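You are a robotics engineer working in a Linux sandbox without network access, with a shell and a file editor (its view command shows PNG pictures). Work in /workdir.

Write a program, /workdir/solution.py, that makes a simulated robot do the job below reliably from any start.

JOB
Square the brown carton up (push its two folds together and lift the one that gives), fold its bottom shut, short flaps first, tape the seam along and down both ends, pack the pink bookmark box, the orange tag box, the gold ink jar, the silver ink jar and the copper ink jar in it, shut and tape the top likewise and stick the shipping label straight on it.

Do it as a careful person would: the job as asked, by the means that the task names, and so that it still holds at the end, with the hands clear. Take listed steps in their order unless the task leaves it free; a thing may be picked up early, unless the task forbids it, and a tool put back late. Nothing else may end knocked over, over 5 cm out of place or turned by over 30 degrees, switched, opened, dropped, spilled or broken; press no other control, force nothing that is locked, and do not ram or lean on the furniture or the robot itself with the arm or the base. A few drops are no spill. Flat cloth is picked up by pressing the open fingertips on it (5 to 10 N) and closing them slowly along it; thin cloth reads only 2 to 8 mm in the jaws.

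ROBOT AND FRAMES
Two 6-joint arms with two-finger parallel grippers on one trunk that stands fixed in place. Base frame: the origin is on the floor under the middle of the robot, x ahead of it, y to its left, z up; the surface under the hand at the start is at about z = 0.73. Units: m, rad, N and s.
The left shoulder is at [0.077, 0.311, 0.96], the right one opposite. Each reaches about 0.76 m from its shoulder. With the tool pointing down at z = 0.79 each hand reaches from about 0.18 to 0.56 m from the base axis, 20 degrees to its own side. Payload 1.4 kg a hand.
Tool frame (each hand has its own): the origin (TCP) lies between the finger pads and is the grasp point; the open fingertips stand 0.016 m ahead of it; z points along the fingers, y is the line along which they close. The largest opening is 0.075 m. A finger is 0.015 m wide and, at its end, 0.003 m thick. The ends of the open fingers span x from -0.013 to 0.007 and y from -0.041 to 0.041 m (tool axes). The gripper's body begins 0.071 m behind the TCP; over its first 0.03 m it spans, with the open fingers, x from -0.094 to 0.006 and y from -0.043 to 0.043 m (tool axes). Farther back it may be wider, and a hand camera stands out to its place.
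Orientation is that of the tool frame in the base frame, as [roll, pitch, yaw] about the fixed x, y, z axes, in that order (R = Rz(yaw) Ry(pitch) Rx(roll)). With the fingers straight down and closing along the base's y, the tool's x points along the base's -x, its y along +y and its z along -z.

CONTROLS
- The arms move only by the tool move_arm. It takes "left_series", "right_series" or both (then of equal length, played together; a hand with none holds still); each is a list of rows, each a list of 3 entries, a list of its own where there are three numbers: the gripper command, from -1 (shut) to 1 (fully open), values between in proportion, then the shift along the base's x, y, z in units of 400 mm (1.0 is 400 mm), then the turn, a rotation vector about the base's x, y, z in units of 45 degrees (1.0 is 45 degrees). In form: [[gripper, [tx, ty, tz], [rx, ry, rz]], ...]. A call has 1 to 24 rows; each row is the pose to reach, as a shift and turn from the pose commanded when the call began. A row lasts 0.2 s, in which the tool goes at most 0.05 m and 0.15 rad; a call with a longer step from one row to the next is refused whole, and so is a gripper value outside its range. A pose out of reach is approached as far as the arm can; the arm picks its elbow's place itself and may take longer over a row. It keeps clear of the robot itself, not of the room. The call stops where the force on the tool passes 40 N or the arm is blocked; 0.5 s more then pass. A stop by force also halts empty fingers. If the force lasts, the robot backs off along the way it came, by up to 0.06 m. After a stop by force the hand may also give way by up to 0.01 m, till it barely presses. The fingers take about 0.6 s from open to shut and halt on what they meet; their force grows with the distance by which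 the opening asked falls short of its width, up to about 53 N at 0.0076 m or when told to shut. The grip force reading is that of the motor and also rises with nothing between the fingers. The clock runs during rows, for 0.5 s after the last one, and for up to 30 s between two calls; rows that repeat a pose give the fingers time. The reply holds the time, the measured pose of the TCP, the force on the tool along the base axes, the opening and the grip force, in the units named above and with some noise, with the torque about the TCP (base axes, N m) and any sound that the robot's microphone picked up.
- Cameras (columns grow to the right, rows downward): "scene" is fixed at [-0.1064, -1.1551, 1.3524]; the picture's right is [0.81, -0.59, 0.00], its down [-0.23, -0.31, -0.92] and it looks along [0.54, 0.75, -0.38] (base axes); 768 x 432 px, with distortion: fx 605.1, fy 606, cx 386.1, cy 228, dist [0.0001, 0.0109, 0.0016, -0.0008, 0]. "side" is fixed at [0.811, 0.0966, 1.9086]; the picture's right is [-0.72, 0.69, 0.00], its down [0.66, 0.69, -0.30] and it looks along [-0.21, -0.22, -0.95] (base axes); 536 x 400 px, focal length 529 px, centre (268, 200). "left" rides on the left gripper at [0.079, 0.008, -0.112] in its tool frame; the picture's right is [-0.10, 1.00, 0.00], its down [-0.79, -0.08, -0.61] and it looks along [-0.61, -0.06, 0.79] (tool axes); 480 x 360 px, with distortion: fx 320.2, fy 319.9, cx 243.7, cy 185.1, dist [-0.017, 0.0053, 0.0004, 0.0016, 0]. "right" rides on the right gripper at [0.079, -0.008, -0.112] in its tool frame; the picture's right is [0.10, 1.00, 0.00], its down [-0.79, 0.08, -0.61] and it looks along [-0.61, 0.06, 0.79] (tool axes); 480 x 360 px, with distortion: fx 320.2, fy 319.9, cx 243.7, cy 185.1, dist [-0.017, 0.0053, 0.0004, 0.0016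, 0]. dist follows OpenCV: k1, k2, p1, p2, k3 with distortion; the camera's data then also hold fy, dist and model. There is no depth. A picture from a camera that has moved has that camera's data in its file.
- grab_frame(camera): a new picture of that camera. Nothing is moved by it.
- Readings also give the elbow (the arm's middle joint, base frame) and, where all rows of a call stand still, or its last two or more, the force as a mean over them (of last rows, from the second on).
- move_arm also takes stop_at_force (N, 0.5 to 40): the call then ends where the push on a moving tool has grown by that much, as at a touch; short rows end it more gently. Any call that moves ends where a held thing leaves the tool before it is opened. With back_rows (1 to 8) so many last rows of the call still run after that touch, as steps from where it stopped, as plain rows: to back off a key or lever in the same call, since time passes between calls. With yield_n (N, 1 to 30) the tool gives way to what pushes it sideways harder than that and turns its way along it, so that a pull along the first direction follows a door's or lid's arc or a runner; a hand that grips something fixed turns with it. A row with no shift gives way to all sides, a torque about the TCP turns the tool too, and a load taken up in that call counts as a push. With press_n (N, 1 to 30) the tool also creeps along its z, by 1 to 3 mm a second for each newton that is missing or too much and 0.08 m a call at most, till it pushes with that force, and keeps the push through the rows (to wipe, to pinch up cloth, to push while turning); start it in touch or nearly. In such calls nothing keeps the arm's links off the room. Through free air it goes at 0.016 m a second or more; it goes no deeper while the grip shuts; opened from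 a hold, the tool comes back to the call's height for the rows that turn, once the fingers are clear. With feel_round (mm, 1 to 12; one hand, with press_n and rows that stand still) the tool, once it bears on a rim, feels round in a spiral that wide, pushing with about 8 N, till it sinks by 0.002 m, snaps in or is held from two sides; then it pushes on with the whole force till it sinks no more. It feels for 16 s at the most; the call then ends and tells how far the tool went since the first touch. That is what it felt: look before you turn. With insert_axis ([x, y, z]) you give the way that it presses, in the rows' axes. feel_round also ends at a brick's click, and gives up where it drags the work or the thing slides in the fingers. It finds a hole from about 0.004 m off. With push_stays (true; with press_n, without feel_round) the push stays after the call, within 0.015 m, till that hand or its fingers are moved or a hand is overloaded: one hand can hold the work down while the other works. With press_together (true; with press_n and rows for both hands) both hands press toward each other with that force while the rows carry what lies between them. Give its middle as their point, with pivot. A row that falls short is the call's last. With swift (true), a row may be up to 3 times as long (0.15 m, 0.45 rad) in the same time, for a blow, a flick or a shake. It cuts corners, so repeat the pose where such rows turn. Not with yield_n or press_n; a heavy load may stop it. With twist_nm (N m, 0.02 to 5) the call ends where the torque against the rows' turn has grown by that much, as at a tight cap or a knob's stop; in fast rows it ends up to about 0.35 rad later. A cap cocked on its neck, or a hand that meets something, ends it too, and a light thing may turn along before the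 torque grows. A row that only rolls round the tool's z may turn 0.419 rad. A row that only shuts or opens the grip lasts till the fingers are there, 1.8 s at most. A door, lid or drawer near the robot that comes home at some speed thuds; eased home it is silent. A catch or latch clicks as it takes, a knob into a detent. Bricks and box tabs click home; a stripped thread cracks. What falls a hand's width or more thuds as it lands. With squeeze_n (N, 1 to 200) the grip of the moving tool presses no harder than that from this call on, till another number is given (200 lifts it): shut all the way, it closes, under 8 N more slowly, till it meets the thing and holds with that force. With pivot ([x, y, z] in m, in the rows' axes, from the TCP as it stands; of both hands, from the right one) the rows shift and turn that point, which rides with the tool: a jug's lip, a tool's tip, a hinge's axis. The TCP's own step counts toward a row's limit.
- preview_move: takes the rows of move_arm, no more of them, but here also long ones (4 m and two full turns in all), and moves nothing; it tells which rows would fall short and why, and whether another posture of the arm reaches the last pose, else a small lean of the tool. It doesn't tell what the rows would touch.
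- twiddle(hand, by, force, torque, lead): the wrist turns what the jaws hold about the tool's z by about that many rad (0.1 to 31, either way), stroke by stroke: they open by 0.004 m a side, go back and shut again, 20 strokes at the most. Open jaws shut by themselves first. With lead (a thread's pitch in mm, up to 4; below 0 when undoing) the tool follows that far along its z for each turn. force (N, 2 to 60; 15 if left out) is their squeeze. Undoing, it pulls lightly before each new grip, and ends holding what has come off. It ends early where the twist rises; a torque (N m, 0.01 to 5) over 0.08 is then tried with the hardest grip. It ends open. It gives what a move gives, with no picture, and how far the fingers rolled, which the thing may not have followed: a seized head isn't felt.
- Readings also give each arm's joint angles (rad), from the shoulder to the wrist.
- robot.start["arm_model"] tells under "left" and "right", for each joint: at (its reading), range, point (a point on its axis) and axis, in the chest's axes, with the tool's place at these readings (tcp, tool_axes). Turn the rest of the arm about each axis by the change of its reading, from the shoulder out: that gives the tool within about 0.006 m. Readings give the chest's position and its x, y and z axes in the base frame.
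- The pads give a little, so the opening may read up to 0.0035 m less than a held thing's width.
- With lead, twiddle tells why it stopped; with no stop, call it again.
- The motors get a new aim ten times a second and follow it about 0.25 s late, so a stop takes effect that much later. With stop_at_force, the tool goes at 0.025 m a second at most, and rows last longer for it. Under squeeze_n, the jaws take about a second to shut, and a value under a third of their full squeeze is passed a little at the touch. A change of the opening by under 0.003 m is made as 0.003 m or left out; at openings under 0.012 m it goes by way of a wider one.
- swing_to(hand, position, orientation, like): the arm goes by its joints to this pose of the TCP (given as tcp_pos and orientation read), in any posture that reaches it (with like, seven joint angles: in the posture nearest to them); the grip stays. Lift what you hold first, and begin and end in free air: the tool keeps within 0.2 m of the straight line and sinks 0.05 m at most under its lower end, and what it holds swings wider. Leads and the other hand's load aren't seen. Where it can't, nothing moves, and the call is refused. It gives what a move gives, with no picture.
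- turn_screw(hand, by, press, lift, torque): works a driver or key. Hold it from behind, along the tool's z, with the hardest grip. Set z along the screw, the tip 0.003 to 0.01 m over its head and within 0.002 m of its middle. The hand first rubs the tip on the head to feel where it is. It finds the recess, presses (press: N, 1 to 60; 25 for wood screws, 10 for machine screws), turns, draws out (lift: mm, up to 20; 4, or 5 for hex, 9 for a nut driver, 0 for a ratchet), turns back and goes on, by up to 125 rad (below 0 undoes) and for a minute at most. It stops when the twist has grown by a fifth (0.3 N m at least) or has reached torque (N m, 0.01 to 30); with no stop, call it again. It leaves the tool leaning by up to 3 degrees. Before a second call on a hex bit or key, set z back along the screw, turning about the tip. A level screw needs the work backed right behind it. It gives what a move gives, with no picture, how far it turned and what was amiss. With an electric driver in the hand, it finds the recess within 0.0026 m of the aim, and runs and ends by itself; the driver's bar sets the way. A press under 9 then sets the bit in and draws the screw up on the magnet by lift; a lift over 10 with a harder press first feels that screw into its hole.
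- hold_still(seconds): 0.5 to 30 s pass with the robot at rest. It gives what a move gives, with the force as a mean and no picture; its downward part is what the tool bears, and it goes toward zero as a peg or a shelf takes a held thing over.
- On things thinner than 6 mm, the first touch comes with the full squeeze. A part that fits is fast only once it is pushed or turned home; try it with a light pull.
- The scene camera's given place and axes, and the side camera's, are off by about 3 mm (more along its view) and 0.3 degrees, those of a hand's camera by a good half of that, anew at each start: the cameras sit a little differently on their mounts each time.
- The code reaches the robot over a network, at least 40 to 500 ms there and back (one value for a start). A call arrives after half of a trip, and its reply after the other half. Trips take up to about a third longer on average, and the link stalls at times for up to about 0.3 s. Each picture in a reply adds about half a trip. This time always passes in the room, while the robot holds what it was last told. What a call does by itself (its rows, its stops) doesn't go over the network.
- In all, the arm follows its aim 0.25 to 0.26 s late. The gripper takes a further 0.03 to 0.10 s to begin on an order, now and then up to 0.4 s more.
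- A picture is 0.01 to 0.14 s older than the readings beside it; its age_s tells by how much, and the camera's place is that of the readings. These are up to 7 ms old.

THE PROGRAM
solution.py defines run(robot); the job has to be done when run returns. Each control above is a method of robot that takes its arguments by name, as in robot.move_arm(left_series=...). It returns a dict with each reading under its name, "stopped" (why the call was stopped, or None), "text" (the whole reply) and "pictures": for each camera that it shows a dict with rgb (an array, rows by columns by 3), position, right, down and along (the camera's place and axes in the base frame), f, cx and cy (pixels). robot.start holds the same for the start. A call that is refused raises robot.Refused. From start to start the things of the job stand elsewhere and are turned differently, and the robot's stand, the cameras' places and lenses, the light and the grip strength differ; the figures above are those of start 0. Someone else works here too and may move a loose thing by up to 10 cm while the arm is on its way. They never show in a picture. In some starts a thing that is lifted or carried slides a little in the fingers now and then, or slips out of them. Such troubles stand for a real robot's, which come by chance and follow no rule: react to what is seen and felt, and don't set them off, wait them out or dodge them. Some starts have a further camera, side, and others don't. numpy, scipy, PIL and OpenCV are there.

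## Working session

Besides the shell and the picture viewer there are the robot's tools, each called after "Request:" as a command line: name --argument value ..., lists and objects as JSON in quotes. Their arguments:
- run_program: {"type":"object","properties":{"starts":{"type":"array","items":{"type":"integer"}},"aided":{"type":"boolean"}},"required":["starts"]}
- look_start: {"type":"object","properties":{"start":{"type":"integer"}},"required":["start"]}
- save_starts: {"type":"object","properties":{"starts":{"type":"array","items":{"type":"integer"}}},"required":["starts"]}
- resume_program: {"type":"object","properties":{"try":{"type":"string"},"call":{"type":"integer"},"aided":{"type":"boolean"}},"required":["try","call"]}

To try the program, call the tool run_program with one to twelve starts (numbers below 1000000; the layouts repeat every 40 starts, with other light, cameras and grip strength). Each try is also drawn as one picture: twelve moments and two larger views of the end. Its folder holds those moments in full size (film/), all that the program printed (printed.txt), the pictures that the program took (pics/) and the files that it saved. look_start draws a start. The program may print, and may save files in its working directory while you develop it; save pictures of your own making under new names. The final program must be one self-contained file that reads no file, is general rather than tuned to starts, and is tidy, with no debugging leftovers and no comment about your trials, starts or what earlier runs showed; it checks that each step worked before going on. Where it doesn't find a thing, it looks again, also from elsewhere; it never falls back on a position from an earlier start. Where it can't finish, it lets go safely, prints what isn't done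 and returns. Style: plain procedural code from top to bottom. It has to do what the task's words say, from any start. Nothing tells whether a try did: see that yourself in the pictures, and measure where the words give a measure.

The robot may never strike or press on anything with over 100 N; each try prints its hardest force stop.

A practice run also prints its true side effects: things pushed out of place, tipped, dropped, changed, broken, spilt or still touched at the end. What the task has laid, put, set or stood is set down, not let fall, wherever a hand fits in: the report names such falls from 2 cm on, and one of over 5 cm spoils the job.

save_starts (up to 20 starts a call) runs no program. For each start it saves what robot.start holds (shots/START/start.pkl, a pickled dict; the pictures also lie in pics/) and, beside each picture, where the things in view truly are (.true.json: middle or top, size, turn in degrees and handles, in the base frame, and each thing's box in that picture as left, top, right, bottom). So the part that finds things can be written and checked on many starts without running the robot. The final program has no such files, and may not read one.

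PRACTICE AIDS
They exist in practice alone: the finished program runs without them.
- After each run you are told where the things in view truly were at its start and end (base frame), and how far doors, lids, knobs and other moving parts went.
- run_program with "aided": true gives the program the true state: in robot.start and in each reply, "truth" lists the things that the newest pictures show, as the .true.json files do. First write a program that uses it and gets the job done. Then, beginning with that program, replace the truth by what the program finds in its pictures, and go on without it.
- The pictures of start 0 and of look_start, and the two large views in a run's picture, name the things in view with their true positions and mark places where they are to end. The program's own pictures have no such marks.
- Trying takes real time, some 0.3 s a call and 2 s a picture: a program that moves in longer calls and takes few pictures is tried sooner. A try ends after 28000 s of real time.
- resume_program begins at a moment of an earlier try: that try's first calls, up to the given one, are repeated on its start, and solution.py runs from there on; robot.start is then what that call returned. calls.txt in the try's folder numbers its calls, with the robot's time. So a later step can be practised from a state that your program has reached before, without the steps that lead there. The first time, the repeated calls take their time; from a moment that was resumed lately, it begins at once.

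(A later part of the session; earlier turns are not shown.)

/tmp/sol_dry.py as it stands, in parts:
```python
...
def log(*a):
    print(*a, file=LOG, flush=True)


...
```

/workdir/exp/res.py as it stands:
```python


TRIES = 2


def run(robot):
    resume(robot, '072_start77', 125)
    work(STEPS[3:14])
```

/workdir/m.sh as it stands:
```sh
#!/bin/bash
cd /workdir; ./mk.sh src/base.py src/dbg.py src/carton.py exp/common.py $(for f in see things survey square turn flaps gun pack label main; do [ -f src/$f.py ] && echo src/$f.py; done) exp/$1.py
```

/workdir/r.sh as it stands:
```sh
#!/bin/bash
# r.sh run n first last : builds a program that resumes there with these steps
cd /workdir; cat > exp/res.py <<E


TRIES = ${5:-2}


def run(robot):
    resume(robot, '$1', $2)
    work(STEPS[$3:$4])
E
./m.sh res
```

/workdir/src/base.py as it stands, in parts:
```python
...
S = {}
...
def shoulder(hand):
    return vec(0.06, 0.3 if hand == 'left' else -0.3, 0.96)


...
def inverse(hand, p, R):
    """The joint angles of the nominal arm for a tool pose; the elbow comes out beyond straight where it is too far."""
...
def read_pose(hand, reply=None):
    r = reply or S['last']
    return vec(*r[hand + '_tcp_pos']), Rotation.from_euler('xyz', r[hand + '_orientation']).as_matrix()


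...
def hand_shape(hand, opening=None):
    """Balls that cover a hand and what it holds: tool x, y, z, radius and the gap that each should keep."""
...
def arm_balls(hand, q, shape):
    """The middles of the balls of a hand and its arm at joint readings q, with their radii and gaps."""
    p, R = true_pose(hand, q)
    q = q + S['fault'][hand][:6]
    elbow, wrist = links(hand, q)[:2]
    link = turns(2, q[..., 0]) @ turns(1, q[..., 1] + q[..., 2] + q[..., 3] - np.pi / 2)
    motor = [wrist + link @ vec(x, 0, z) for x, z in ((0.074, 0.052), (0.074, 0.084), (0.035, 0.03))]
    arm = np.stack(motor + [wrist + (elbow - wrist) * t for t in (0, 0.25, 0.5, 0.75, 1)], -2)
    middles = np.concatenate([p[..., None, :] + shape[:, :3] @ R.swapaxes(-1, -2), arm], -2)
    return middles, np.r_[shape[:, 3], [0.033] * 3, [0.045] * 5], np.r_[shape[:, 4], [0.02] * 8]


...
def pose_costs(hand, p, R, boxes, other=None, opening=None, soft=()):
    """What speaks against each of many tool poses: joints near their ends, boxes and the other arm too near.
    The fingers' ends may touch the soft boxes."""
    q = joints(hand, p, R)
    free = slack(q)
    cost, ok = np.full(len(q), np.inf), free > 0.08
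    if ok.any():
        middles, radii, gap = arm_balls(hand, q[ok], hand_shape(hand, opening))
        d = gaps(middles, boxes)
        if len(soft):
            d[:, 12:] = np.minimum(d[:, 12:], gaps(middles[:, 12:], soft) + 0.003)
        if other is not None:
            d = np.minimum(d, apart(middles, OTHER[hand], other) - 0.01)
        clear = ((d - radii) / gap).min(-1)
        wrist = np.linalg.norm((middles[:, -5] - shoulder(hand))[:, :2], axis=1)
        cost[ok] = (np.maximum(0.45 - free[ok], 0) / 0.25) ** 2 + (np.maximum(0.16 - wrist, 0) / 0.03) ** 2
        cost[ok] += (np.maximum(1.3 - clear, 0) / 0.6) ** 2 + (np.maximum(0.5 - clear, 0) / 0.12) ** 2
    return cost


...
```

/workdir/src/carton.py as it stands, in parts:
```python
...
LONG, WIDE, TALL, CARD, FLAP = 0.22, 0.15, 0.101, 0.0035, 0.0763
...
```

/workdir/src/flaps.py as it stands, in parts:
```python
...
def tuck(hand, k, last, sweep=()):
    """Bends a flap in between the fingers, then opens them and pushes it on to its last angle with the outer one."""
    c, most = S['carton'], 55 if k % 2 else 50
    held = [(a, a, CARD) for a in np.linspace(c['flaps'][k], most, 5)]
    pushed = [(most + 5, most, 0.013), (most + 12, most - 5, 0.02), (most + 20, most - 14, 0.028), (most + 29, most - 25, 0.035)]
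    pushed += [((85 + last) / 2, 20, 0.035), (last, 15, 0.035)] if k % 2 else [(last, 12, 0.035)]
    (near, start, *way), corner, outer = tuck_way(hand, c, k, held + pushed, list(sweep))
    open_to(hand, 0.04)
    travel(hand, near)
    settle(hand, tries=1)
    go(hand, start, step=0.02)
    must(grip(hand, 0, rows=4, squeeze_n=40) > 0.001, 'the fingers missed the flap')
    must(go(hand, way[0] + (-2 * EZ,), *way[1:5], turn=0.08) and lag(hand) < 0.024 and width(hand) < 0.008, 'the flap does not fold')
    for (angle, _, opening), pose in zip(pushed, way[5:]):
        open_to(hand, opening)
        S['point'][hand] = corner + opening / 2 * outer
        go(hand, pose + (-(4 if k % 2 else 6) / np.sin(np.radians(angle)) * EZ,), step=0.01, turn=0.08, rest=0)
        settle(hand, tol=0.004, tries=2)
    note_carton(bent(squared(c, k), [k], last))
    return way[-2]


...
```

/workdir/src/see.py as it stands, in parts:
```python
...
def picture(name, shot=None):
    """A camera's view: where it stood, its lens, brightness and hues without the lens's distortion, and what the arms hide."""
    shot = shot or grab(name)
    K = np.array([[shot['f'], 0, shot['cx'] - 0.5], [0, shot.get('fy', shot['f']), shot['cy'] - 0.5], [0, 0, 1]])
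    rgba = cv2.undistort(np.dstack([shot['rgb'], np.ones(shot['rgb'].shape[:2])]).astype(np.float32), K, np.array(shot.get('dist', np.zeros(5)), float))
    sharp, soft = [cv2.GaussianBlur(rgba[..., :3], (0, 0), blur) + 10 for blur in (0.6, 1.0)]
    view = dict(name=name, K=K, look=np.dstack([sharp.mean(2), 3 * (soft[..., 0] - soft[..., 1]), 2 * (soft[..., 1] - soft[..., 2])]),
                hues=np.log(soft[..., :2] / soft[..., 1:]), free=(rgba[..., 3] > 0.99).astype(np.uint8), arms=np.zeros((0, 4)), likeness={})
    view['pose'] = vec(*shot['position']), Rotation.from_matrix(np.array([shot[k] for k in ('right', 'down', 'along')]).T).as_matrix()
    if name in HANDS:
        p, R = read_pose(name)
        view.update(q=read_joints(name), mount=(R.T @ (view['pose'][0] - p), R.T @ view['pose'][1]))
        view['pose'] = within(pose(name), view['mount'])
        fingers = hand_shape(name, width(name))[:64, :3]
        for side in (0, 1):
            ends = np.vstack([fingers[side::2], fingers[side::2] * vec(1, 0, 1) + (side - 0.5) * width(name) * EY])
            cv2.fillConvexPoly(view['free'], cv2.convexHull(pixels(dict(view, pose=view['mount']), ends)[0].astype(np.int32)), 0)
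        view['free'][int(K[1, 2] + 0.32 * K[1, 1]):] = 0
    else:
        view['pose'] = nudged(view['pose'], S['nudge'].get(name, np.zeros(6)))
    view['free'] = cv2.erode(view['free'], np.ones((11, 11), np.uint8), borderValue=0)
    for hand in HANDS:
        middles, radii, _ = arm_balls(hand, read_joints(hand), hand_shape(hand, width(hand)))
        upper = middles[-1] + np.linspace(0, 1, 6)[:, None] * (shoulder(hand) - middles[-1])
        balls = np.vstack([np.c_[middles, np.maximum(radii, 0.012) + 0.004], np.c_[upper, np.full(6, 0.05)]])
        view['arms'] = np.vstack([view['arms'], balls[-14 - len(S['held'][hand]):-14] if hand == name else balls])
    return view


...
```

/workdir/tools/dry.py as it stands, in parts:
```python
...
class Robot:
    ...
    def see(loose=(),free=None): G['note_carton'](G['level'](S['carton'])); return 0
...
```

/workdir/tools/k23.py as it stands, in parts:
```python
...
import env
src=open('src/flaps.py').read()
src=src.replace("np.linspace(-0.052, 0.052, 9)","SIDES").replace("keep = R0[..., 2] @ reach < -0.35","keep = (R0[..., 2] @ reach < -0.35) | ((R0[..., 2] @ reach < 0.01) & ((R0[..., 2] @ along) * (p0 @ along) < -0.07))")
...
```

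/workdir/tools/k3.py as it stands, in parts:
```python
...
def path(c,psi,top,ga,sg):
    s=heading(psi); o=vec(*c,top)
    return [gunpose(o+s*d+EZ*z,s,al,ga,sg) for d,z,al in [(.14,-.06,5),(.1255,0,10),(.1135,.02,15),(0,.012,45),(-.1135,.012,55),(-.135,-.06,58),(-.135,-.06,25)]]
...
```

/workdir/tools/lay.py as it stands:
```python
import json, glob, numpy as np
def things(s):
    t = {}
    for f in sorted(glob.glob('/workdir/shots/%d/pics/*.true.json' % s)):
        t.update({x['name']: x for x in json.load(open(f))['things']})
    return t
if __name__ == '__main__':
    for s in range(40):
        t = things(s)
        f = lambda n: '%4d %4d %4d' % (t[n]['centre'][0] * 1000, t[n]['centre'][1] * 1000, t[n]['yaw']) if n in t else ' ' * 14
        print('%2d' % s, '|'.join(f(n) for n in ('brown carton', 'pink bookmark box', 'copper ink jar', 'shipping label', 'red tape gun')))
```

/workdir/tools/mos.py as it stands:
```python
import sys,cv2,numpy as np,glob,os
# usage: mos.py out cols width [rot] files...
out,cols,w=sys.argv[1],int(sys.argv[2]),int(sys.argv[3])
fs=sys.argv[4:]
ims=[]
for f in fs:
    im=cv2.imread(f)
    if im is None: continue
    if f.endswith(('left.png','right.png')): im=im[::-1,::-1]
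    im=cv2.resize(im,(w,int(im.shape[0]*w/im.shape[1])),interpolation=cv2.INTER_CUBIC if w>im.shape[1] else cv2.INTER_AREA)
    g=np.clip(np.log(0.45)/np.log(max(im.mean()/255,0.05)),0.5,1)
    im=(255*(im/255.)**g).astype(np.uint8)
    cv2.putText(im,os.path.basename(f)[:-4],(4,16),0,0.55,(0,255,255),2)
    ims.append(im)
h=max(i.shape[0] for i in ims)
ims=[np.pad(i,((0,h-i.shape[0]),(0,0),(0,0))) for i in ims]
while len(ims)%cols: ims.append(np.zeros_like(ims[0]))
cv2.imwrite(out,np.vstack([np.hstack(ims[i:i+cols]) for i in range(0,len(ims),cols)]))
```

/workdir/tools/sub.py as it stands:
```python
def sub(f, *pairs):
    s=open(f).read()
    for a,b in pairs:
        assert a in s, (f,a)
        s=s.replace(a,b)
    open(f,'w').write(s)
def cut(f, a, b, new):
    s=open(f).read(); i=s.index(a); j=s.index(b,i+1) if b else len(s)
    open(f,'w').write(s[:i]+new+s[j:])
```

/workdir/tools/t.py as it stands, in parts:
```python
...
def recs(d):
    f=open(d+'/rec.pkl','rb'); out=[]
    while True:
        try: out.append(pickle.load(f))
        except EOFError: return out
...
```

View /workdir/runs/074_start77/film.png

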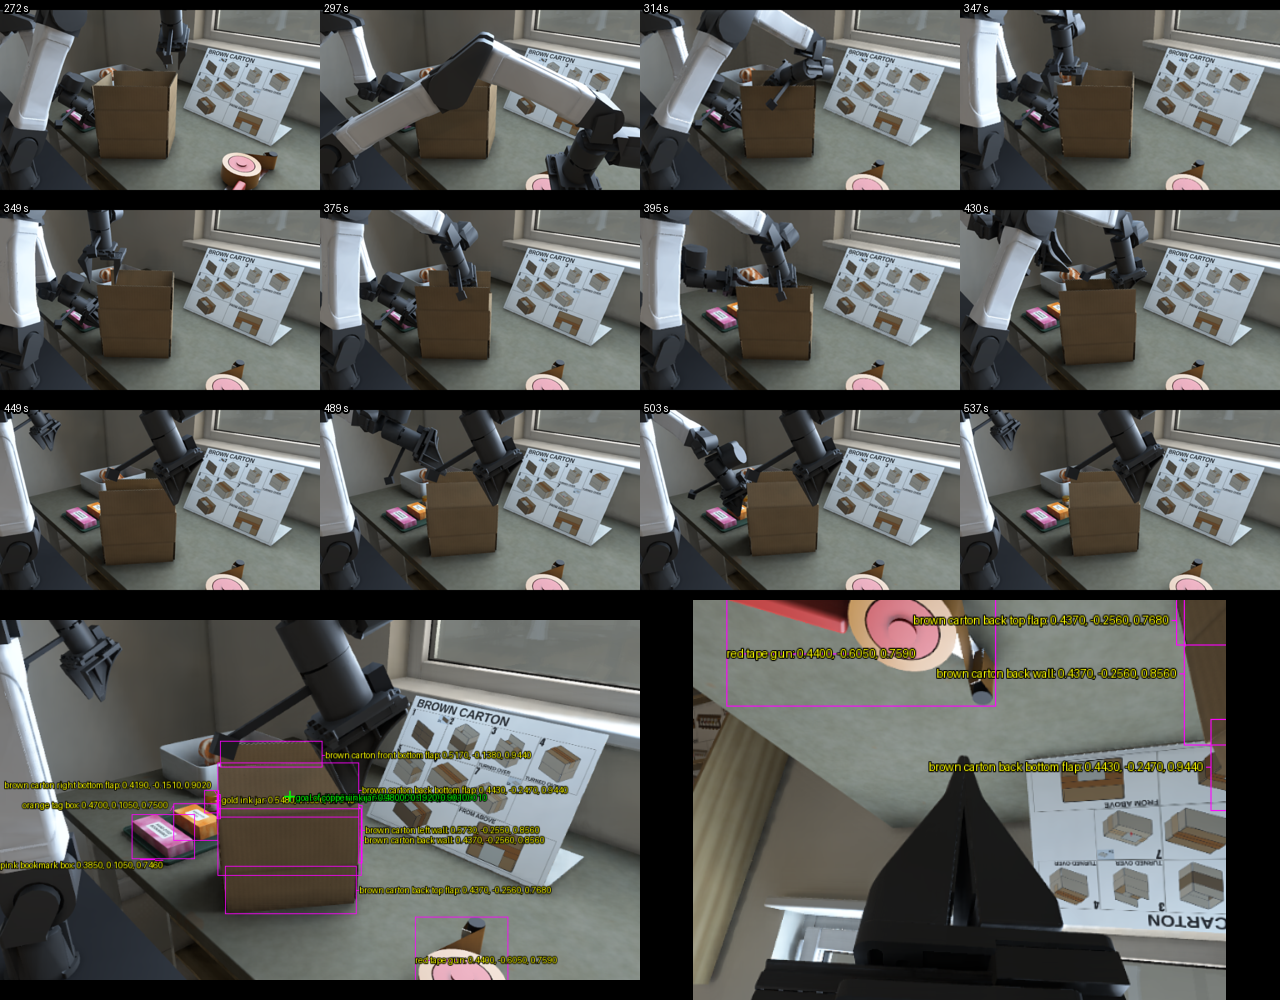

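```bash
cd /workdir && ls old exp runs | tr '\n' ' '; ls runs/074_start77/pics | grep png | tr '\n' ' '; grep -l "front bottom flap turns.*9[0-9.]* at the end" runs/*/printed.txt | head; cd runs/074_start77; python3 ../../tools/mos.py ../../v/a.png 2 760 film/06*.png film/07*.png $(ls pics/*png | sed -n '9,10p')
```

```text
exp: a1.py a10.py a2.py a3.py a4.py a5.py a6.py a7.py a8.py a9.py c1.py c2.py common.py e1.py e2.py e3.py e4.py e5.py f1.py full.py g1.py g2.py g3.py p1.py res.py s1.py s2.py s3.py s4.py s5.py s6.py s7.py s8.py s9.py view.py  old: base1.py flaps_roll.py flaps_v1.py flaps_v2.py flaps_v3.py flaps_v4.py fold_long_v5.py  runs: 003_start0 004_start0 005_start3 006_start37 007_start117 007_start37 007_start77 008_start37 009_start37 010_start37 010_start4 011_start37 012_start37 013_start37 014_start37 015_start37 016_start37 017_start37 018_start37 019_start37 020_start37 021_start37 022_start37 023_start37 024_start37 025_start37 026_start37 027_start37 028_start37 029_start37 030_start37 031_start37 032_start37 033_start37 034_start37 035_start37 036_start37 037_start37 038_start37 039_start37 040_start37 041_start37 042_start37 043_start37 044_start37 045_start37 046_start37 047_start37 048_start37 049_start37 050_start37 051_start37 052_start37 053_start37 054_start37 055_start37 056_start37 057_start37 058_start37 059_start37 060_start37 061_start37 062_start37 063_start37 064_start37 065_start37 066_start37 067_start37 068_start37 069_start37 070_start0 070_start12 070_start25 070_start29 070_start33 070_start37 071_start57 071_start77 072_start44 072_start77 073_start77 074_start77 158_right.png 170_right.png 171_scene.png 172_left.png 189_scene.png 190_left.png 203_scene.png 204_left.png 221_scene.png 222_left.png 246_scene.png 247_left.png 254_scene.png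 263_scene.png 287_scene.png 296_scene.png 297_side.png 301_right.png 
```

View /workdir/v/a.png

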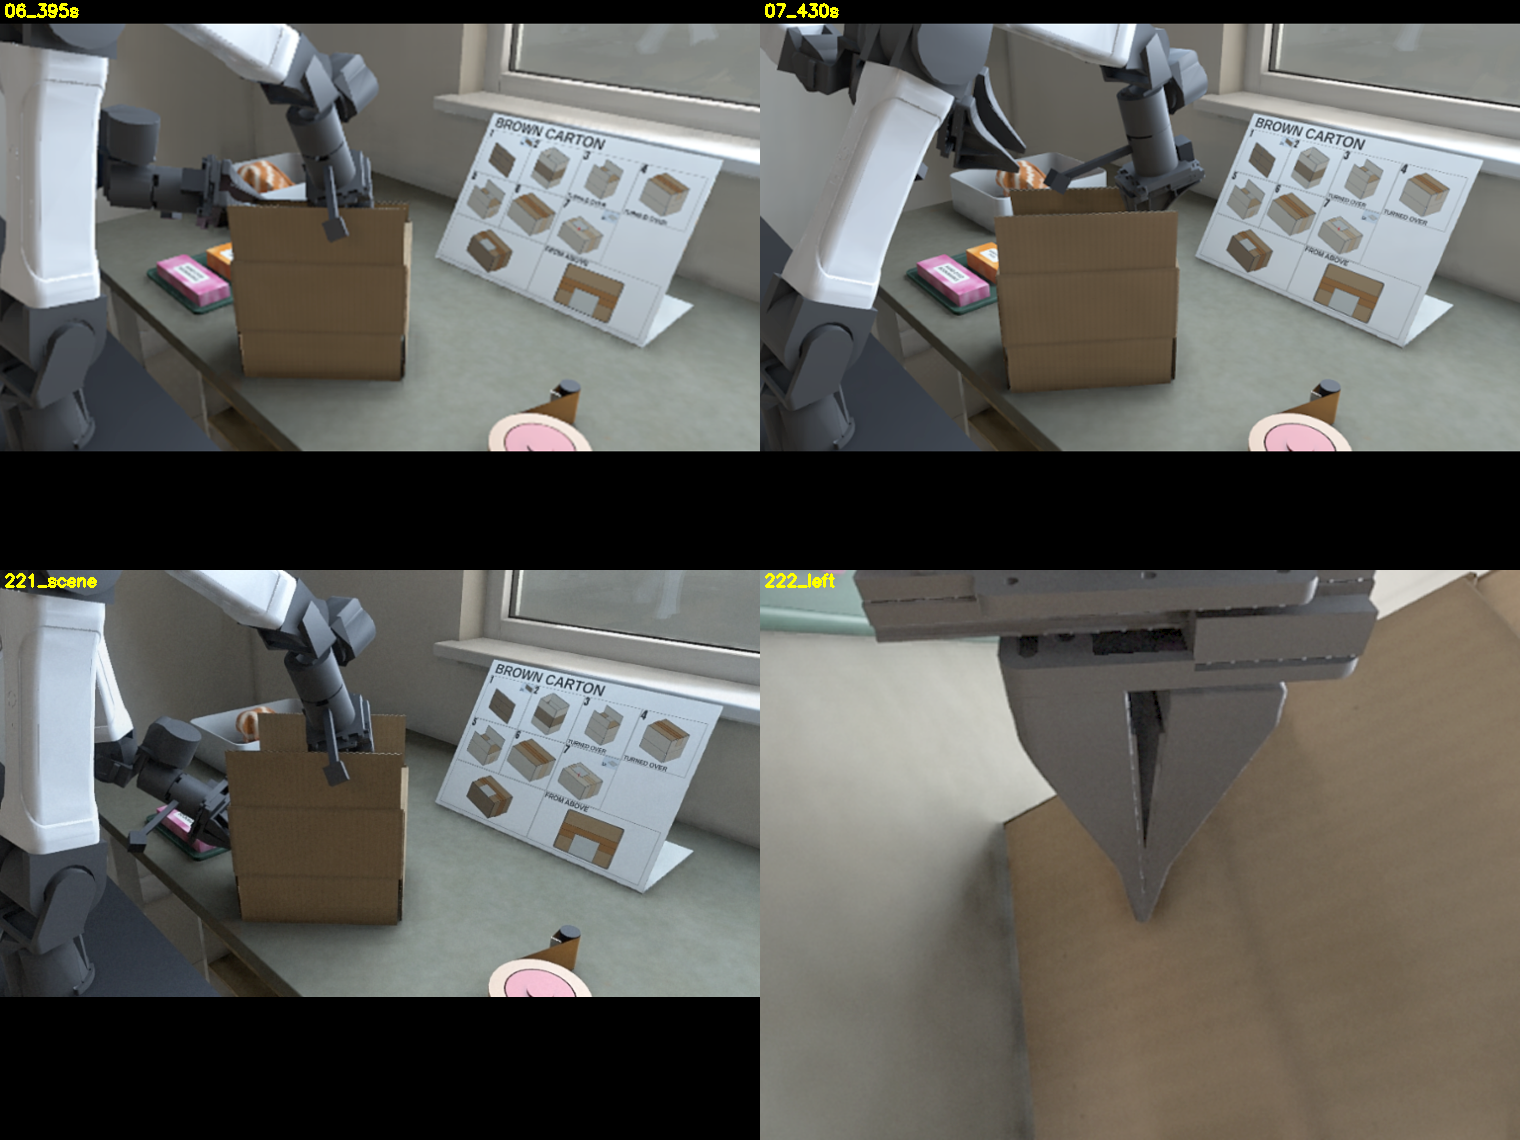

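```bash
cd /workdir && cat old/fold_long_v5.py; grep -n "def " old/flaps_v4.py; for d in runs/0[3-6]*; do echo -n "$(basename $d|cut -c1-3): "; grep -E "^MARK" $d/log.txt 2>/dev/null | tr '\n' ' ' | sed 's/MARK //g' | cut -c1-90; echo; done
```

```text
def flap_stage(c, k, spot):
    """The shut fingertips on the outside of flap k, level with a spot on the seam."""
    at, reach, normal = flap_frame(c, k)
    along, boxes = hinge(c, k)[1], plates(c)
    return touches(at + 0.056 * reach + CARD / 2 * normal + along * (along @ (spot - at)), -normal,
                   boxes=obstacles('carton') + boxes[:4 + k] + boxes[5 + k:], soft=[boxes[4 + k]])


def fold_long(end):
    """The left hand bends the far long flap, the right one folds the near one, and the left one ends holding both down."""
    c = S['carton']
    far, near = sorted((4 * end, 4 * end + 2), key=lambda k: -hinge(c, k)[0][0])
    along = hinge(c, far)[1]
    held = [(a, a, CARD) for a in np.linspace(c['flaps'][far], 45, 4)]
    pushed = [(50, 45, 0.013), (56, 36, 0.022), (63, 24, 0.032), (72, 10, 0.04), (81, 0, 0.042), (90, 0, 0.042)]
    (before, start, *way), corner, outer = tuck_way('left', c, far, held + pushed, np.sign(along[1]) * np.arange(0.01, 0.07, 0.01))
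    open_to('left', 0.04)
    travel('left', before)
    settle('left', tries=1)
    go('left', start, step=0.02)
    grip('left', 0, rows=4)
    go('left', way[0] + (-3 * EZ,), *way[1:4], turn=0.08)
    note_carton(true_carton('scene'))
    c, angles = S['carton'], (0, 18, 36, 54, 72, 90)
    states = [bent(c, [near], a) for a in angles]
    open_to('right', 0)
    options = [plan('right', [dict(flap_stage(s, near, tip('left') - beyond * np.sign(along[1]) * along), other=joints('left', *way[3 if i < 5 else -1])) for i, s in enumerate(states)])
               for beyond in (0.03, 0.045, 0.06)]
    press, cost = min(options, key=lambda o: o[1])
    log('long', [round(float(o[1]), 1) for o in options], [(R[:, 2].round(1), R[:, 0].round(1)) for p, R in press[::5]])
    normal = [flap_frame(s, near)[2] for s in states]
    travel('right', shifted(press[0], 0.025 * normal[0]))
    settle('right', tries=1)
    for i, force in enumerate((0.5, 5, 6, 6, 6, 8)):
        move(right=[press[i] + (-force * normal[i] - EZ,)], left=[way[3] + (force * normal[i] * vec(1, 1, 0) - 3 * EZ,)], step=0.01, turn=0.1, rest=0)
        settle('right', tol=0.006, tries=1)
        true_carton('scene')
    for (angle, _, opening), pose in zip(pushed, way[4:]):
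        open_to('left', opening)
        S['point']['left'] = corner + opening / 2 * outer
        go('left', pose + (-6.5 / np.sin(np.radians(angle)) * EZ,), step=0.01, turn=0.08, rest=0)
        settle('left', tol=0.005, tries=1)
        true_carton('scene')
    S['point']['left'] = corner
    S['trim']['right'] *= 0
    push(left=-14 * EZ, right=0 * EZ)
    withdraw('right', 0.04 * EZ + 0.02 * normal[0])
    note_carton(true_carton('scene', 'side'))


5:def bent(c, flaps, angle):
11:def squared(c, k):
17:def tuck_way(c, k, steps):
40:def tuck(k):
70:def flap_stage(c, k, spot):
78:def fold_long(end):
113:def crease(k):
030: squared 48 tipped 69 

031: squared 41 tipped 62 

032: 
033: tipped 62 

034: tipped 63 

035: squared 41 tipped 62 

036: tipped 62 

037: tipped 64 

038: short 118 

039: short 132 

040: short 114 

041: short 110 

042: short 119 

043: long 149 

044: over 177 

045: creased 167 

046: long 202 

047: long 218 

048: shifted 20 held 32 ready 39 

049: down 52 drawn 61 

050: 
051: far 192 long 221 

052: far 201 long 237 

053: far 181 long 194 pressed 211 

054: ready 236 half 254 

055: half 255 alone 261 down 275 

056: 
057: steady 256 taped 275 

058: gun down 289 

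059: lying 314 

060: upright 318 

061: lying 311 upright 337 

062: pink 363 orange 402 gold 445 silver 486 copper 509 

063: pink 358 orange 378 gold 416 silver 455 copper 476 

064: creased 529 held 552 first 590 folded 623 pressed 640 gun 650 steady 669 taped 688 

065: first 593 folded 641 gun 653 steady 671 taped 690 

066: steady 679 taped 699 

067: steady 677 taped 697 

068: dropped 705 

069: taken 728 over 735 laid 751 end 761 
```

```bash
cd /workdir && cat > tools/meet.py <<'E'
import sys; sys.path.insert(0,'/workdir/tools')
from env import *
def parts(h,r):
    q=inverse(h,*read_pose(h,r)); S['fault'][h]=np.zeros(11); S['held'][h]=np.zeros((0,4))
    m,rad,_=arm_balls(h,q,hand_shape(h,r[h+'_gripper_width']))
    up=m[-1]+np.linspace(0,1,7)[1:,None]*(shoulder(h)-m[-1])
    names=['finger']*68+['body']*12+['cam']*3+['neck']*3+['motor']*3+['fore%d'%i for i in range(5)]+['up%d'%i for i in range(6)]
    return np.vstack([m,up]),np.r_[rad,[.045]*6],names
import glob
for d in sorted(glob.glob('/workdir/runs/0[4-9]*'))+sorted(glob.glob('/workdir/runs/1*')):
    if len(sys.argv)>1 and d.split('/')[-1]<sys.argv[1]: continue
    try: rs=[r for r in recs(d) if r[0]=='move']
    except Exception: continue
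    low=[]
    for r in rs:
        (a,ra,na),(b,rb,nb)=parts('left',r[2]),parts('right',r[2])
        D=np.linalg.norm(a[:,None]-b,axis=2)-ra[:,None]-rb; i,j=np.unravel_index(D.argmin(),D.shape)
        hit='meet the other' in r[2]['text']
        if hit: print(d[-11:],r[1],'HIT %.0f'%(1000*D.min()),na[i],nb[j])
        else: low.append((round(1000*D.min()),r[1],na[i],nb[j]))
    if low and min(low)[0]<35: print(d[-11:],'free',sorted(low)[:3])
E
OMP_NUM_THREADS=1 python3 tools/meet.py
```

```text
040_start37 115 HIT 8 finger body
040_start37 free [(-7, 74, 'cam', 'finger'), (-4, 75, 'cam', 'finger'), (2, 76, 'cam', 'finger')]
043_start37 free [(17, 121, 'body', 'finger'), (100, 135, 'body', 'body'), (100, 141, 'body', 'body')]
046_start37 free [(8, 185, 'finger', 'finger'), (22, 187, 'finger', 'finger'), (42, 188, 'cam', 'body')]
051_start37 170 HIT 4 motor body
051_start37 172 HIT -4 motor neck
051_start37 174 HIT -7 motor neck
051_start37 176 HIT -7 motor neck
051_start37 178 HIT -7 motor neck
051_start37 180 HIT -7 motor neck
051_start37 182 HIT -7 motor neck
051_start37 184 HIT -9 motor neck
051_start37 188 HIT -17 motor motor
051_start37 199 HIT -5 cam motor
051_start37 201 HIT -7 cam motor
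051_start37 203 HIT -7 cam motor
051_start37 205 HIT -11 motor motor
051_start37 free [(-23, 208, 'motor', 'motor'), (-23, 212, 'motor', 'motor'), (-21, 213, 'motor', 'motor')]
054_start37 free [(-18, 251, 'motor', 'body'), (-18, 254, 'motor', 'body'), (-16, 249, 'motor', 'body')]
064_start37 686 HIT 38 up0 body
064_start37 free [(32, 687, 'up1', 'body'), (32, 688, 'up1', 'body'), (44, 684, 'up0', 'body')]
065_start37 free [(-2, 627, 'finger', 'cam'), (0, 628, 'finger', 'cam'), (4, 626, 'finger', 'cam')]
069_start37 free [(33, 749, 'body', 'cam'), (33, 752, 'body', 'cam'), (34, 751, 'body', 'cam')]
070_start29 free [(21, 54, 'cam', 'up3'), (32, 35, 'motor', 'up2'), (101, 37, 'motor', 'cam')]
071_start57 free [(0, 27, 'motor', 'up2'), (56, 38, 'cam', 'up4'), (178, 40, 'cam', 'up0')]
072_start44 free [(27, 111, 'motor', 'cam'), (27, 112, 'motor', 'cam'), (31, 110, 'motor', 'cam')]
073_start77 266 HIT 13 motor fore4
073_start77 270 HIT 11 motor fore4
073_start77 272 HIT 9 motor fore4
073_start77 free [(10, 271, 'motor', 'fore4'), (13, 241, 'motor', 'fore3'), (13, 268, 'motor', 'fore4')]
074_start77 221 HIT 18 finger up0
074_start77 225 HIT 12 finger up0
074_start77 free [(12, 224, 'finger', 'up0'), (17, 222, 'finger', 'up0'), (19, 223, 'finger', 'up0')]
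```

```bash
cd /workdir && grep -n "middles\[\|balls\[\|arm_balls(" src/*.py tools/dry.py | cut -c1-170; python3 - <<'E'
exec(open('tools/sub.py').read())
sub('src/base.py',("""    arm = np.stack(motor + [wrist + (elbow - wrist) * t for t in (0, 0.25, 0.5, 0.75, 1)], -2)
""","""    arm = np.stack(motor + [wrist + (elbow - wrist) * t for t in (0, 0.25, 0.5, 0.75, 1)] + [elbow + (shoulder(hand) - elbow) * t for t in (0.2, 0.4)], -2)
"""),("[0.033] * 3, [0.045] * 5], np.r_[shape[:, 4], [0.02] * 8]","[0.033] * 3, [0.045] * 4, [0.06, 0.06, 0.05]], np.r_[shape[:, 4], [0.02] * 10]"),
("middles[:, -5] - shoulder","middles[:, -7] - shoulder"))
sub('src/see.py',("np.linspace(0, 1, 6)[:, None] * (shoulder(hand) - middles[-1])","np.linspace(0.25, 1, 4)[:, None] * (shoulder(hand) - middles[-1])"),("np.full(6, 0.05)","np.full(4, 0.05)"))
sub('src/flaps.py',("""    c, most = S['carton'], 55 if k % 2 else 50
    held = [(a, a, CARD) for a in np.linspace(c['flaps'][k], most, 5)]
    pushed = [(most + 5, most, 0.013), (most + 12, most - 5, 0.02), (most + 20, most - 14, 0.028), (most + 29, most - 25, 0.035)]
    pushed += [((85 + last) / 2, 20, 0.035), (last, 15, 0.035)] if k % 2 else [(last, 12, 0.035)]
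""","""    c = S['carton']
    held = [(a, a, CARD) for a in np.linspace(c['flaps'][k], 55 if k % 2 else 68, 5)]
    if k % 2:
        pushed = [(60, 55, 0.013), (67, 50, 0.02), (75, 41, 0.028), (84, 30, 0.035), ((85 + last) / 2, 20, 0.035), (last, 15, 0.035)]
    else:
        pushed = [(69, 60, 0.012), (70, 47, 0.019), (72, 33, 0.027), (76, 20, 0.035), (last, 12, 0.035)]
"""))
E
./m.sh full; cat tools/dry.py | head -70; OMP_NUM_THREADS=1 python3 tools/dry.py 37 && grep -E "^tuck|^bear|^crease" /tmp/drylog.txt
```

```text
src/base.py:344:def arm_balls(hand, q, shape):
src/base.py:368:    others, radii, _ = arm_balls(hand, q, hand_shape(hand))
src/base.py:396:        middles, radii, gap = arm_balls(hand, q[ok], hand_shape(hand, opening))
src/base.py:399:            d[:, 12:] = np.minimum(d[:, 12:], gaps(middles[:, 12:], soft) + 0.003)
src/base.py:403:        wrist = np.linalg.norm((middles[:, -5] - shoulder(hand))[:, :2], axis=1)
src/base.py:471:        middles, radii, _ = arm_balls(hand, q, shape)
src/pack.py:61:            middles, radii, _ = arm_balls('right', q, shape)
src/see.py:42:        middles, radii, _ = arm_balls(hand, read_joints(hand), hand_shape(hand, width(hand)))
src/see.py:43:        upper = middles[-1] + np.linspace(0, 1, 6)[:, None] * (shoulder(hand) - middles[-1])
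src/see.py:45:        view['arms'] = np.vstack([view['arms'], balls[-14 - len(S['held'][hand]):-14] if hand == name else balls])
"""dry.py layouts...: plays solution.py with an ideal arm and ideal eyes to find errors and reach problems"""
import sys, os, pickle, copy, io, re, time, numpy as np, contextlib
from scipy.spatial.transform import Rotation as Ro
sys.path.insert(0, '/workdir/tools')
os.makedirs('/tmp/dry%d'%os.getpid(), exist_ok=True); os.chdir('/tmp/dry%d'%os.getpid())
from lay import things
LAY=pickle.load(open('/workdir/v/layouts.pkl','rb'))
class Robot:
    class Refused(Exception): pass
    def __init__(s, n):
        s.start = pickle.load(open('/workdir/shots/%d/start.pkl' % n, 'rb')); s.n = 0
        s.now = copy.deepcopy({k: v for k, v in s.start.items() if k != 'pictures'})
    def reply(s):
        s.n += 1
        return dict(s.now, stopped=None, text='', pictures={})
    def move_arm(s, **k):
        s.now=dict(s.now)
        for h in ('left', 'right'):
            rows = k.get(h + '_series')
            if not rows: continue
            assert 1 <= len(rows) <= 24
            p,R=G['forward'](h,G['S']['want'][h]); s.now[h+'_tcp_pos']=list(p); s.now[h+'_orientation']=list(Ro.from_matrix(R).as_euler('xyz'))
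            s.now[h + '_gripper_width'] = max(s.w, (rows[-1][0] + 1) * .0375); n = len(rows)
        s.now['t'] += .2 * n + .5
        return s.reply()
    def hold_still(s, seconds): return s.reply()
    def grab_frame(s, camera): return dict(s.reply(), pictures={camera: s.start['pictures']['scene']})
def one(n, show):
    global G
    G={}; exec(compile(open(os.environ.get('SOL','/workdir/solution.py')).read(),'solution.py','exec'),G); S=G['S']; r=Robot(n); r.w=.003; L=LAY[n]; lines=[]
    G['log']=lambda *a: lines.append(' '.join(map(str,a))); G['trace']=G['mark']=G['dump']=lambda *a: None
    def survey():
        for h in G['HANDS']: G['park'](h)
        G['note_carton'](G['flat_carton'](L['flat']))
        for k in ('tray','gun','label','pink','orange','gold','silver','copper'): G['note'](k,L[k])
        S['edge'],S['home']=L['edge'],L['gun']; S['own']=S['carton']
        G['fence']()
    G['STEPS'][0]=('survey',survey,())
    G['picture']=lambda name: None
    G['see_flat']=lambda views: S['carton']['opened']<5
    def see(loose=(),free=None): G['note_carton'](G['level'](S['carton'])); return 0
    G['see_carton']=see
    def recheck(name,hand): r.w=.0218 if name=='gun' else G['SIZES'][name][1]-.001; return np.zeros(3),np.eye(3)
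    G['recheck']=recheck; G['seek']=lambda name,views: G['note'](name,S['at'][name]); G['fit_thing']=lambda name,x,views,rise=0:(x,2)
    lo=G['let_off']
    def let_off(h): lo(h); r.w=.003
    G['let_off']=let_off
    rt=G['roller_to']
    def roller_to(place,lean,force,**kw):
        d=rt(place,lean,force,**kw); f=np.linalg.norm(force)
        if min(abs(f-2.5),abs(f-4))<.01:
            S['creep']=S.get('creep',0)+1
            if S['creep']%6==0: return d+.008*force/f
        return d
    G['roller_to']=roller_to; G['TRIES']=1
    for k,v in PATCH.items(): exec(v,G)
    out=io.StringIO(); t0=time.time()
    with contextlib.redirect_stdout(out): G['run'](r)
    costs=[]
    for l in lines:
        m=re.match(r'(.*?) ?cost ([-0-9. inf]*[0-9f])',l)
        if m: costs.append((m.group(1).split(' ')[0][:2]+''.join(m.group(1).split(' ')[1:2])[:2],max(float(x) for x in m.group(2).split())))
        m=re.match(r'travel (.)\w+ (-[0-9.]+)',l)
        if m and float(m.group(2))<-.004: costs.append(('TR'+m.group(1),-1000*float(m.group(2))))
    print('%2d'%n,'%dc %ds %.0fs'%(r.n,r.now['t'],time.time()-t0),' '.join('%s:%.0f'%c for c in costs if c[1]>LIM),out.getvalue().split('Not done')[0].replace('The carton is packed, taped and labelled.','').replace('\n',' '),flush=True)
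    if show: open('/tmp/drylog.txt','w').write('\n'.join(lines))
LIM=float(os.environ.get('LIM',4)); PATCH={'a':os.environ['PATCH']} if 'PATCH' in os.environ else {}
if __name__=='__main__':
    ns=[int(a) for a in sys.argv[1:]]
    for n in ns: one(n,len(ns)==1)
37 68c 126s 1s  While shutting and taping the bottom: the flap does not fold. 
tuck 3 cost 3.2 [0. 0. 0. 0. 0. 0. 1. 3. 3. 3. 2. 3. 3. 0.]
```

```bash
cd /workdir && python3 - <<'E'
exec(open('tools/sub.py').read())
sub('tools/dry.py',("    def see(loose=(),free=None): G[","    def see(loose=(),free=None):\n        if not S['taken']: r.w=.003\n        G["))
E
OMP_NUM_THREADS=1 python3 tools/dry.py 37 && grep -E "^tuck|^bear|^crease" /tmp/drylog.txt
```

```text
37 452c 849s 11s clri:8 repi:209 papi:6 paor:7 tu4:42  
tuck 3 cost 3.2 [0. 0. 0. 0. 0. 0. 1. 3. 3. 3. 2. 3. 3. 0.]
crease 3 cost 0.3 [0. 0. 0. 0. 0. 0. 0.]
tuck 1 cost 2.4 [2. 0. 0. 0. 0. 1. 2. 2. 2. 2. 2. 2. 2. 0.]
tuck 0 cost 0.0 [0. 0. 0. 0. 0. 0. 0. 0. 0. 0. 0. 0. 0.]
bear right cost 0.0
tuck 2 cost 0.0 [0. 0. 0. 0. 0. 0. 0. 0. 0. 0. 0. 0. 0.]
bear left cost 0.4
tuck 5 cost 3.9 [0. 0. 0. 0. 0. 0. 1. 4. 1. 0. 0. 1. 1. 0.]
crease 5 cost 0.0 [0. 0. 0. 0. 0. 0. 0.]
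tuck 7 cost 0.7 [1. 0. 0. 0. 0. 0. 1. 1. 1. 1. 1. 1. 1. 0.]
tuck 4 cost 41.7 [ 0.  0.  0.  0.  0.  2. 42. 25.  8.  1.  0.  0.  0.]
bear right cost 0.0
tuck 6 cost 0.0 [0. 0. 0. 0. 0. 0. 0. 0. 0. 0. 0. 0. 0.]
bear left cost 0.2
bear right cost 0.0
```

```bash
cd /workdir && PATCH="
_t=tuck_way
def tuck_way(hand,c,k,steps,sweep):
    way,a,b=_t(hand,c,k,steps,sweep)
    if k%2==0:
        s=squared(c,k); p,R=way[6]; m,r,g=arm_balls(hand,joints(hand,p,R),hand_shape(hand,CARD))
        bs=plates(s)+obstacles('carton')
        D=np.array([(gaps(m[12:],[x])-r[12:]+.003*(i<12))/g[12:] for i,x in enumerate(bs)]); D[4+k]=9
        i,j=np.unravel_index(D.argmin(),D.shape); log('tuck bind',k,i,j+12,D.min().round(2),R[:,2].round(2),R[:,0].round(2),((p-hinge(s,k)[0])@hinge(s,k)[1]).round(3),slack(joints(hand,p,R)).round(2))
    return way,a,b
" OMP_NUM_THREADS=1 python3 tools/dry.py 37 && grep -E "^tuck b|^relay|^pack |^clasp" /tmp/drylog.txt
```

```text
37 452c 849s 12s clri:8 repi:209 papi:6 paor:7 tu4:42  
tuck bind 0 14 95 1.63 [ 0.91 -0.39 -0.13] [ 0.32  0.88 -0.35] -0.093 0.67
tuck bind 2 3 76 1.55 [ 0.41 -0.9  -0.16] [-0.88 -0.34 -0.34] 0.072 0.65
clasp left cost 3.9
clasp right cost 7.7
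relay pink cost 209.0 [  0.53  -0.06 -15.  ]
pack pink cost 6.5 5.8
pack orange cost 0.2 6.7
relay gold cost 0.0 [ 0.33 -0.04  0.  ]
pack gold cost 0.0 0.2
relay silver cost 0.0 [ 0.33 -0.04  0.  ]
pack silver cost 0.0 2.3
pack copper cost 0.0 0.2
tuck bind 4 13 85 -0.21 [ 0.97 -0.15 -0.22] [ 0.07  0.95 -0.31] 0.089 0.52
tuck bind 6 14 95 1.49 [ 0.33 -0.92 -0.19] [-0.91 -0.26 -0.32] -0.09 0.47
```

```bash
cd /workdir && python3 - <<'E'
exec(open('tools/sub.py').read())
cut('src/flaps.py',"    c = S['carton']\n    held = ","    (near, start, *way)","""    c, most = S['carton'], 68 if k in (0, 2) else 57
    held = [(a, a, CARD) for a in np.linspace(c['flaps'][k], most, 5)]
    pushed = [(a, a - back, opening) for a, back, opening in zip(np.linspace(most, 84 if k % 2 else 77, 5)[1:], (8, 22, 38, 55), (0.012, 0.019, 0.027, 0.035))]
    pushed += [((85 + last) / 2, 20, 0.035), (last, 15, 0.035)] if k % 2 else [(last, 12, 0.035)]
""")
E
./r.sh 072_start77 125 3 14; cp solution.py /tmp/res.py; ./m.sh full; OMP_NUM_THREADS=1 python3 tools/dry.py 37 && grep -E "^tuck" /tmp/drylog.txt; cp /tmp/res.py solution.py
```

```text
37 452c 852s 11s tu3:6 clri:8 repi:209 papi:6 paor:7 tu5:6  
tuck 3 cost 5.9 [0. 0. 0. 0. 0. 0. 2. 6. 3. 2. 1. 3. 3. 0.]
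tuck 1 cost 2.4 [2. 0. 0. 0. 0. 1. 2. 2. 2. 2. 2. 2. 2. 0.]
tuck 0 cost 0.0 [0. 0. 0. 0. 0. 0. 0. 0. 0. 0. 0. 0. 0.]
tuck 2 cost 0.0 [0. 0. 0. 0. 0. 0. 0. 0. 0. 0. 0. 0. 0.]
tuck 5 cost 5.9 [0. 0. 0. 0. 0. 0. 2. 6. 3. 2. 1. 3. 3. 0.]
tuck 7 cost 0.7 [1. 0. 0. 0. 0. 0. 1. 1. 1. 1. 1. 1. 1. 0.]
tuck 4 cost 0.2 [0. 0. 0. 0. 0. 0. 0. 0. 0. 0. 0. 0. 0.]
tuck 6 cost 0.0 [0. 0. 0. 0. 0. 0. 0. 0. 0. 0. 0. 0. 0.]
```

Request:
resume_program --try "072_start77" --call 125 --aided true

```text
start 77: the program ran to its end; ended at 480 s after 115 calls; force stops 0; side effects: none; picture: runs/075_start77/film.png
truly, at the start (base frame, m): brown carton middle [0.46, -0.155, 0.732], turned -90.0 degrees; pink bookmark box middle [0.385, 0.105, 0.746], turned -90.0 degrees; brown carton inside top [0.415, -0.155, 0.808], turned -90.0 degrees; orange tag box middle [0.47, 0.105, 0.75], turned -90.0 degrees; gold ink jar middle [0.548, 0.169, 0.754], turned -90.0 degrees; silver ink jar middle [0.548, 0.105, 0.754], turned -90.0 degrees; copper ink jar middle [0.548, 0.041, 0.754], turned -90.0 degrees; shipping label middle [0.677, 0.04, 0.805], turned -90.0 degrees; brown carton front bottom flap middle [0.371, -0.155, 0.732], turned to 0.0 degrees (shut 90.0, open 0.0); brown carton left bottom flap middle [0.375, -0.12, 0.738], turned to 0.0 degrees (shut 90.0, open 0.0); brown carton back bottom flap middle [0.371, -0.305, 0.741], turned to 0.0 degrees (shut 90.0, open 0.0); brown carton left wall middle [0.46, -0.12, 0.738], turned to 2.0 degrees (shut 90.0, open 0.0); brown carton right bottom flap middle [0.375, -0.34, 0.734], turned to -0.0 degrees (shut 90.0, open 0.0); brown carton back wall middle [0.46, -0.305, 0.741], turned to 178.0 degrees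 (shut 90.0, open 0.0); brown carton right wall middle [0.46, -0.34, 0.734], turned to 2.0 degrees (shut 90.0, open 0.0); brown carton left top flap middle [0.545, -0.12, 0.738], turned to 0.0 degrees (shut 90.0, open 0.0)
truly, at the end (base frame, m): brown carton middle [0.495, -0.164, 0.856], turned 131.0 degrees; pink bookmark box middle [0.385, 0.105, 0.746], turned -90.0 degrees; brown carton inside top [0.437, -0.214, 0.901], turned 131.0 degrees; orange tag box middle [0.47, 0.105, 0.75], turned -90.0 degrees; gold ink jar middle [0.548, 0.169, 0.754], turned -90.0 degrees; silver ink jar middle [0.548, 0.105, 0.754], turned -90.0 degrees; copper ink jar middle [0.548, 0.041, 0.754], turned -90.0 degrees; shipping label middle [0.677, 0.04, 0.805], turned -90.0 degrees; brown carton back bottom flap middle [0.392, -0.254, 0.941], turned to 27.0 degrees (shut 90.0, open 0.0); brown carton back wall middle [0.379, -0.265, 0.856], turned to 89.7 degrees (shut 90.0, open 0.0); brown carton left bottom flap middle [0.485, -0.271, 0.905], turned to 86.8 degrees (shut 90.0, open 0.0); brown carton left wall middle [0.51, -0.299, 0.856], turned to 90.3 degrees (shut 90.0, open 0.0); brown carton front bottom flap middle [0.472, -0.183, 0.931], turned to 51.4 degrees (shut 90.0, open 0.0); red tape gun middle [0.43, -0.595, 0.759], turned 45.0 degrees; brown carton back top flap middle [0.38, -0.264, 0.768], turned to 1.6 degrees (shut 90.0, open 0.0); brown carton right bottom flap middle [0.389, -0.158, 0.903], turned to 91.0 degrees (shut 90.0, open 0.0)
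truly, parts that move: brown carton front bottom flap turns from 90 (shut) to 0 (open) degrees: 0 at the start, 0 to 90.3 on the way, 51.4 at the end; brown carton left bottom flap turns from 90 (shut) to 0 (open) degrees: 0 at the start, -2.1 to 98.3 on the way, 86.8 at the end; brown carton back bottom flap turns from 90 (shut) to 0 (open) degrees: 0 at the start, -1.8 to 54.5 on the way, 27 at the end; brown carton left wall turns from 90 (shut) to 0 (open) degrees: 2 at the start, 2 to 90.3 on the way, 90.3 at the end; brown carton right bottom flap turns from 90 (shut) to 0 (open) degrees: -0 at the start, -1.4 to 172 on the way, 91 at the end; brown carton back wall turns from 90 (shut) to 0 (open) degrees: 178 at the start, 89.7 to 178 on the way, 89.7 at the end; brown carton right wall turns from 90 (shut) to 0 (open) degrees: 2 at the start, 2 to 90.3 on the way, 90.3 at the end; brown carton left top flap turns from 90 (shut) to 0 (open) degrees: 0 at the start, 0 to 0 on the way, 0 at the end
While shutting and taping the bottom: the left arm was stopped on its way.
While shutting and taping the bottom: the flap does not fold.
Not done: shutting and taping the bottom; turning the carton over; packing the pink bookmark box; packing the orange tag box; packing the gold ink jar; packing the silver ink jar; packing the copper ink jar; shutting and taping the top; sticking the label on; putting the tape gun back.
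```

```bash
cd /workdir && cat > mv.sh <<'E'
#!/bin/bash
# mv.sh run from-regex skip n
cd /workdir; d=$(ls -d runs/$1* | tail -1); sed -n "/$2/,\$p" $d/log.txt | sed -E 's/\. /  /g; s/\.\]/]/g; s/ +/ /g; s/\[ /[/g' | cut -c1-${W:-150} | tail -n +${3:-1} | head -${4:-40}
E
chmod +x mv.sh; ./mv.sh 075 '^tuck 0' 1 50; OMP_NUM_THREADS=1 python3 tools/meet.py 075
```

```text
tuck 0 cost 0.0 [0 0 0 0 0 0 0 0 0 0 0 0 0]
travel left -0.0 [0.004 0.02 ]
 #192 l [400 -58 1022] e [-33 24 9] F [-2 3 -1] w39.9/0 
 #193 l [432 -79 1007] e [-1 2 -6] F [-1 3 0] w39.9/0 
 #194 l [434 -81 1012] e [1 1 -1] F [-2 2 -1] w39.9/0 
 #195 l [445 -90 967] e [1 -0 -0] F [0 -0 2] w39.9/0 
 #196 l [447 -89 968] e [3 1 0] F [1 1 2] w2.7/36 
 #197 l [406 -127 930] e [-2 0 -1] F [-1 1 3] w2.7/37 
 #198 l [408 -122 923] e [-2 0 -5] F [2 -1 4] w12.2/3 
 #199 l [409 -120 921] e [-1 2 -8] F [1 -0 2] w12.1/2 
 #200 l [409 -120 922] e [-0 2 -7] F [-1 -0 2] w12.1/2 
 #201 l [409 -121 920] e [-0 1 -6] F [0 -0 3] w19.4/2 
 #202 l [410 -120 921] e [1 2 -5] F [0 -2 3] w19.4/2 
 #203 l [407 -122 922] e [-2 1 -5] F [1 -1 2] w19.4/2 
 #204 l [410 -120 921] e [1 3 -4] F [1 -1 2] w25.3/2 
 #205 l [408 -122 921] e [-1 1 -3] F [1 -0 3] w25.3/1 
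 #206 l [410 -120 919] e [2 4 -3] F [3 -2 4] w35.5/1 
 #207 l [407 -122 918] e [-1 1 -4] F [1 0 2] w35.5/1 
 #208 l [407 -122 919] e [-1 1 -4] F [3 0 2] w35.5/2 
 #209 l [408 -121 913] e [1 4 -0] F [2 -3 5] w35.5/1 
 #210 l [407 -122 912] e [0 3 -2] F [-2 3 4] w35.5/1 
 #211 r [483 -266 930] e [-2 -1 -4] F [-1 0 -2] w34.7/0 
 #212 r [485 -256 1009] e [1 1 0] F [-3 -1 -1] w34.7/0 
 see #213 0 ['sc'] found 0.84 [450 -196 857] yaw -46 open 90 [86 90 -2 90 2 1 5 2] ERR [-5 3 1] rot [-0 0 -2] open 2 flaps [83 89 -1 92 1 0 1 1]
bear right cost 0.0
travel right 0.003 [0.056 0.026]
 #214 r [525 -234 946] e [-2 -2 -1] F [-5 0 -3] w0.0/19 
 #215 r [527 -232 948] e [-0 -0 1] F [-5 -2 -2] w0.0/18 
 #216 r [527 -232 914] e [-0 -1 -2] F [1 1 1] w0.0/19 
 #217 r [528 -232 906] e [1 -1 -6] F [2 -0 9] w0.0/19 
 #218 l [411 -119 945] e [-1 1 -7] F [-1 -0 -2] w35.4/0 
 #219 l [407 -127 1014] e [-1 -0 -1] F [-1 -0 -2] w35.4/0 
 see #220 0 ['sc'] found 0.83 [450 -196 857] yaw -45 open 90 [90 90 -1 90 2 1 5 2] ERR [-5 4 1] rot [0 0 -2] open 1 flaps [90 90 -1 92 1 0 1 1]
MARK first 221
tuck 2 cost 0.0 [0 0 0 0 0 0 0 0 0 0 0 0 0]
travel left 0.003 [0.019 0.023]
 #222 l [346 -178 1071] e [16 11 55] F [-1 4 -2] w40.3/0 
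 ! left hand out of reach, approached as far as the arm can: row 8 (row 8: the arm would meet the other arm; short by 0.011 m and 0.035 rad)
TROUBLE 222 the left arm was stopped on its way
 #223 r [528 -232 906] e [1 -1 -6] F [2 -1 11] w0.0/19 
 #224 r [526 -231 1020] e [-1 -0 -1] F [-0 1 -1] w0.0/19 
 #225 l [346 -179 1074] e [-0 -1 3] F [-0 2 -2] w55.3/0 
 #226 l [347 -180 1106] e [1 -2 5] F [-1 4 -3] w55.3/0 
travel left 0.003 [0.029 0.068]
 #227 l [382 351 988] e [-3 -6 -2] F [-0 -0 1] w55.3/0 
travel right 0.027 [0.056 0.068]
 #228 r [357 -440 983] e [-2 -1 -7] F [0 0 1] w0.0/19 
STEP shutting and taping the bottom 228 452.1
 see #229 0 ['sc'] found 0.81 [437 -198 857] yaw -46 open 90 [55 88 4 96 2 0 -1 4] ERR [-6 6 1] rot [0 -0 -0] open 1 flaps [52 88 -1 92 1 0 2 1]
tuck 2 cost 7.4 [0 0 0 0 0 0 7 4 6 1 1 2 0]Traceback (most recent call last):
  File "/workdir/tools/meet.py", line 20, in <module>
    else: low.append((round(1000*D.min()),r[1],na[i],nb[j]))
                                                     ~~^^^
IndexError: list index out of range
```

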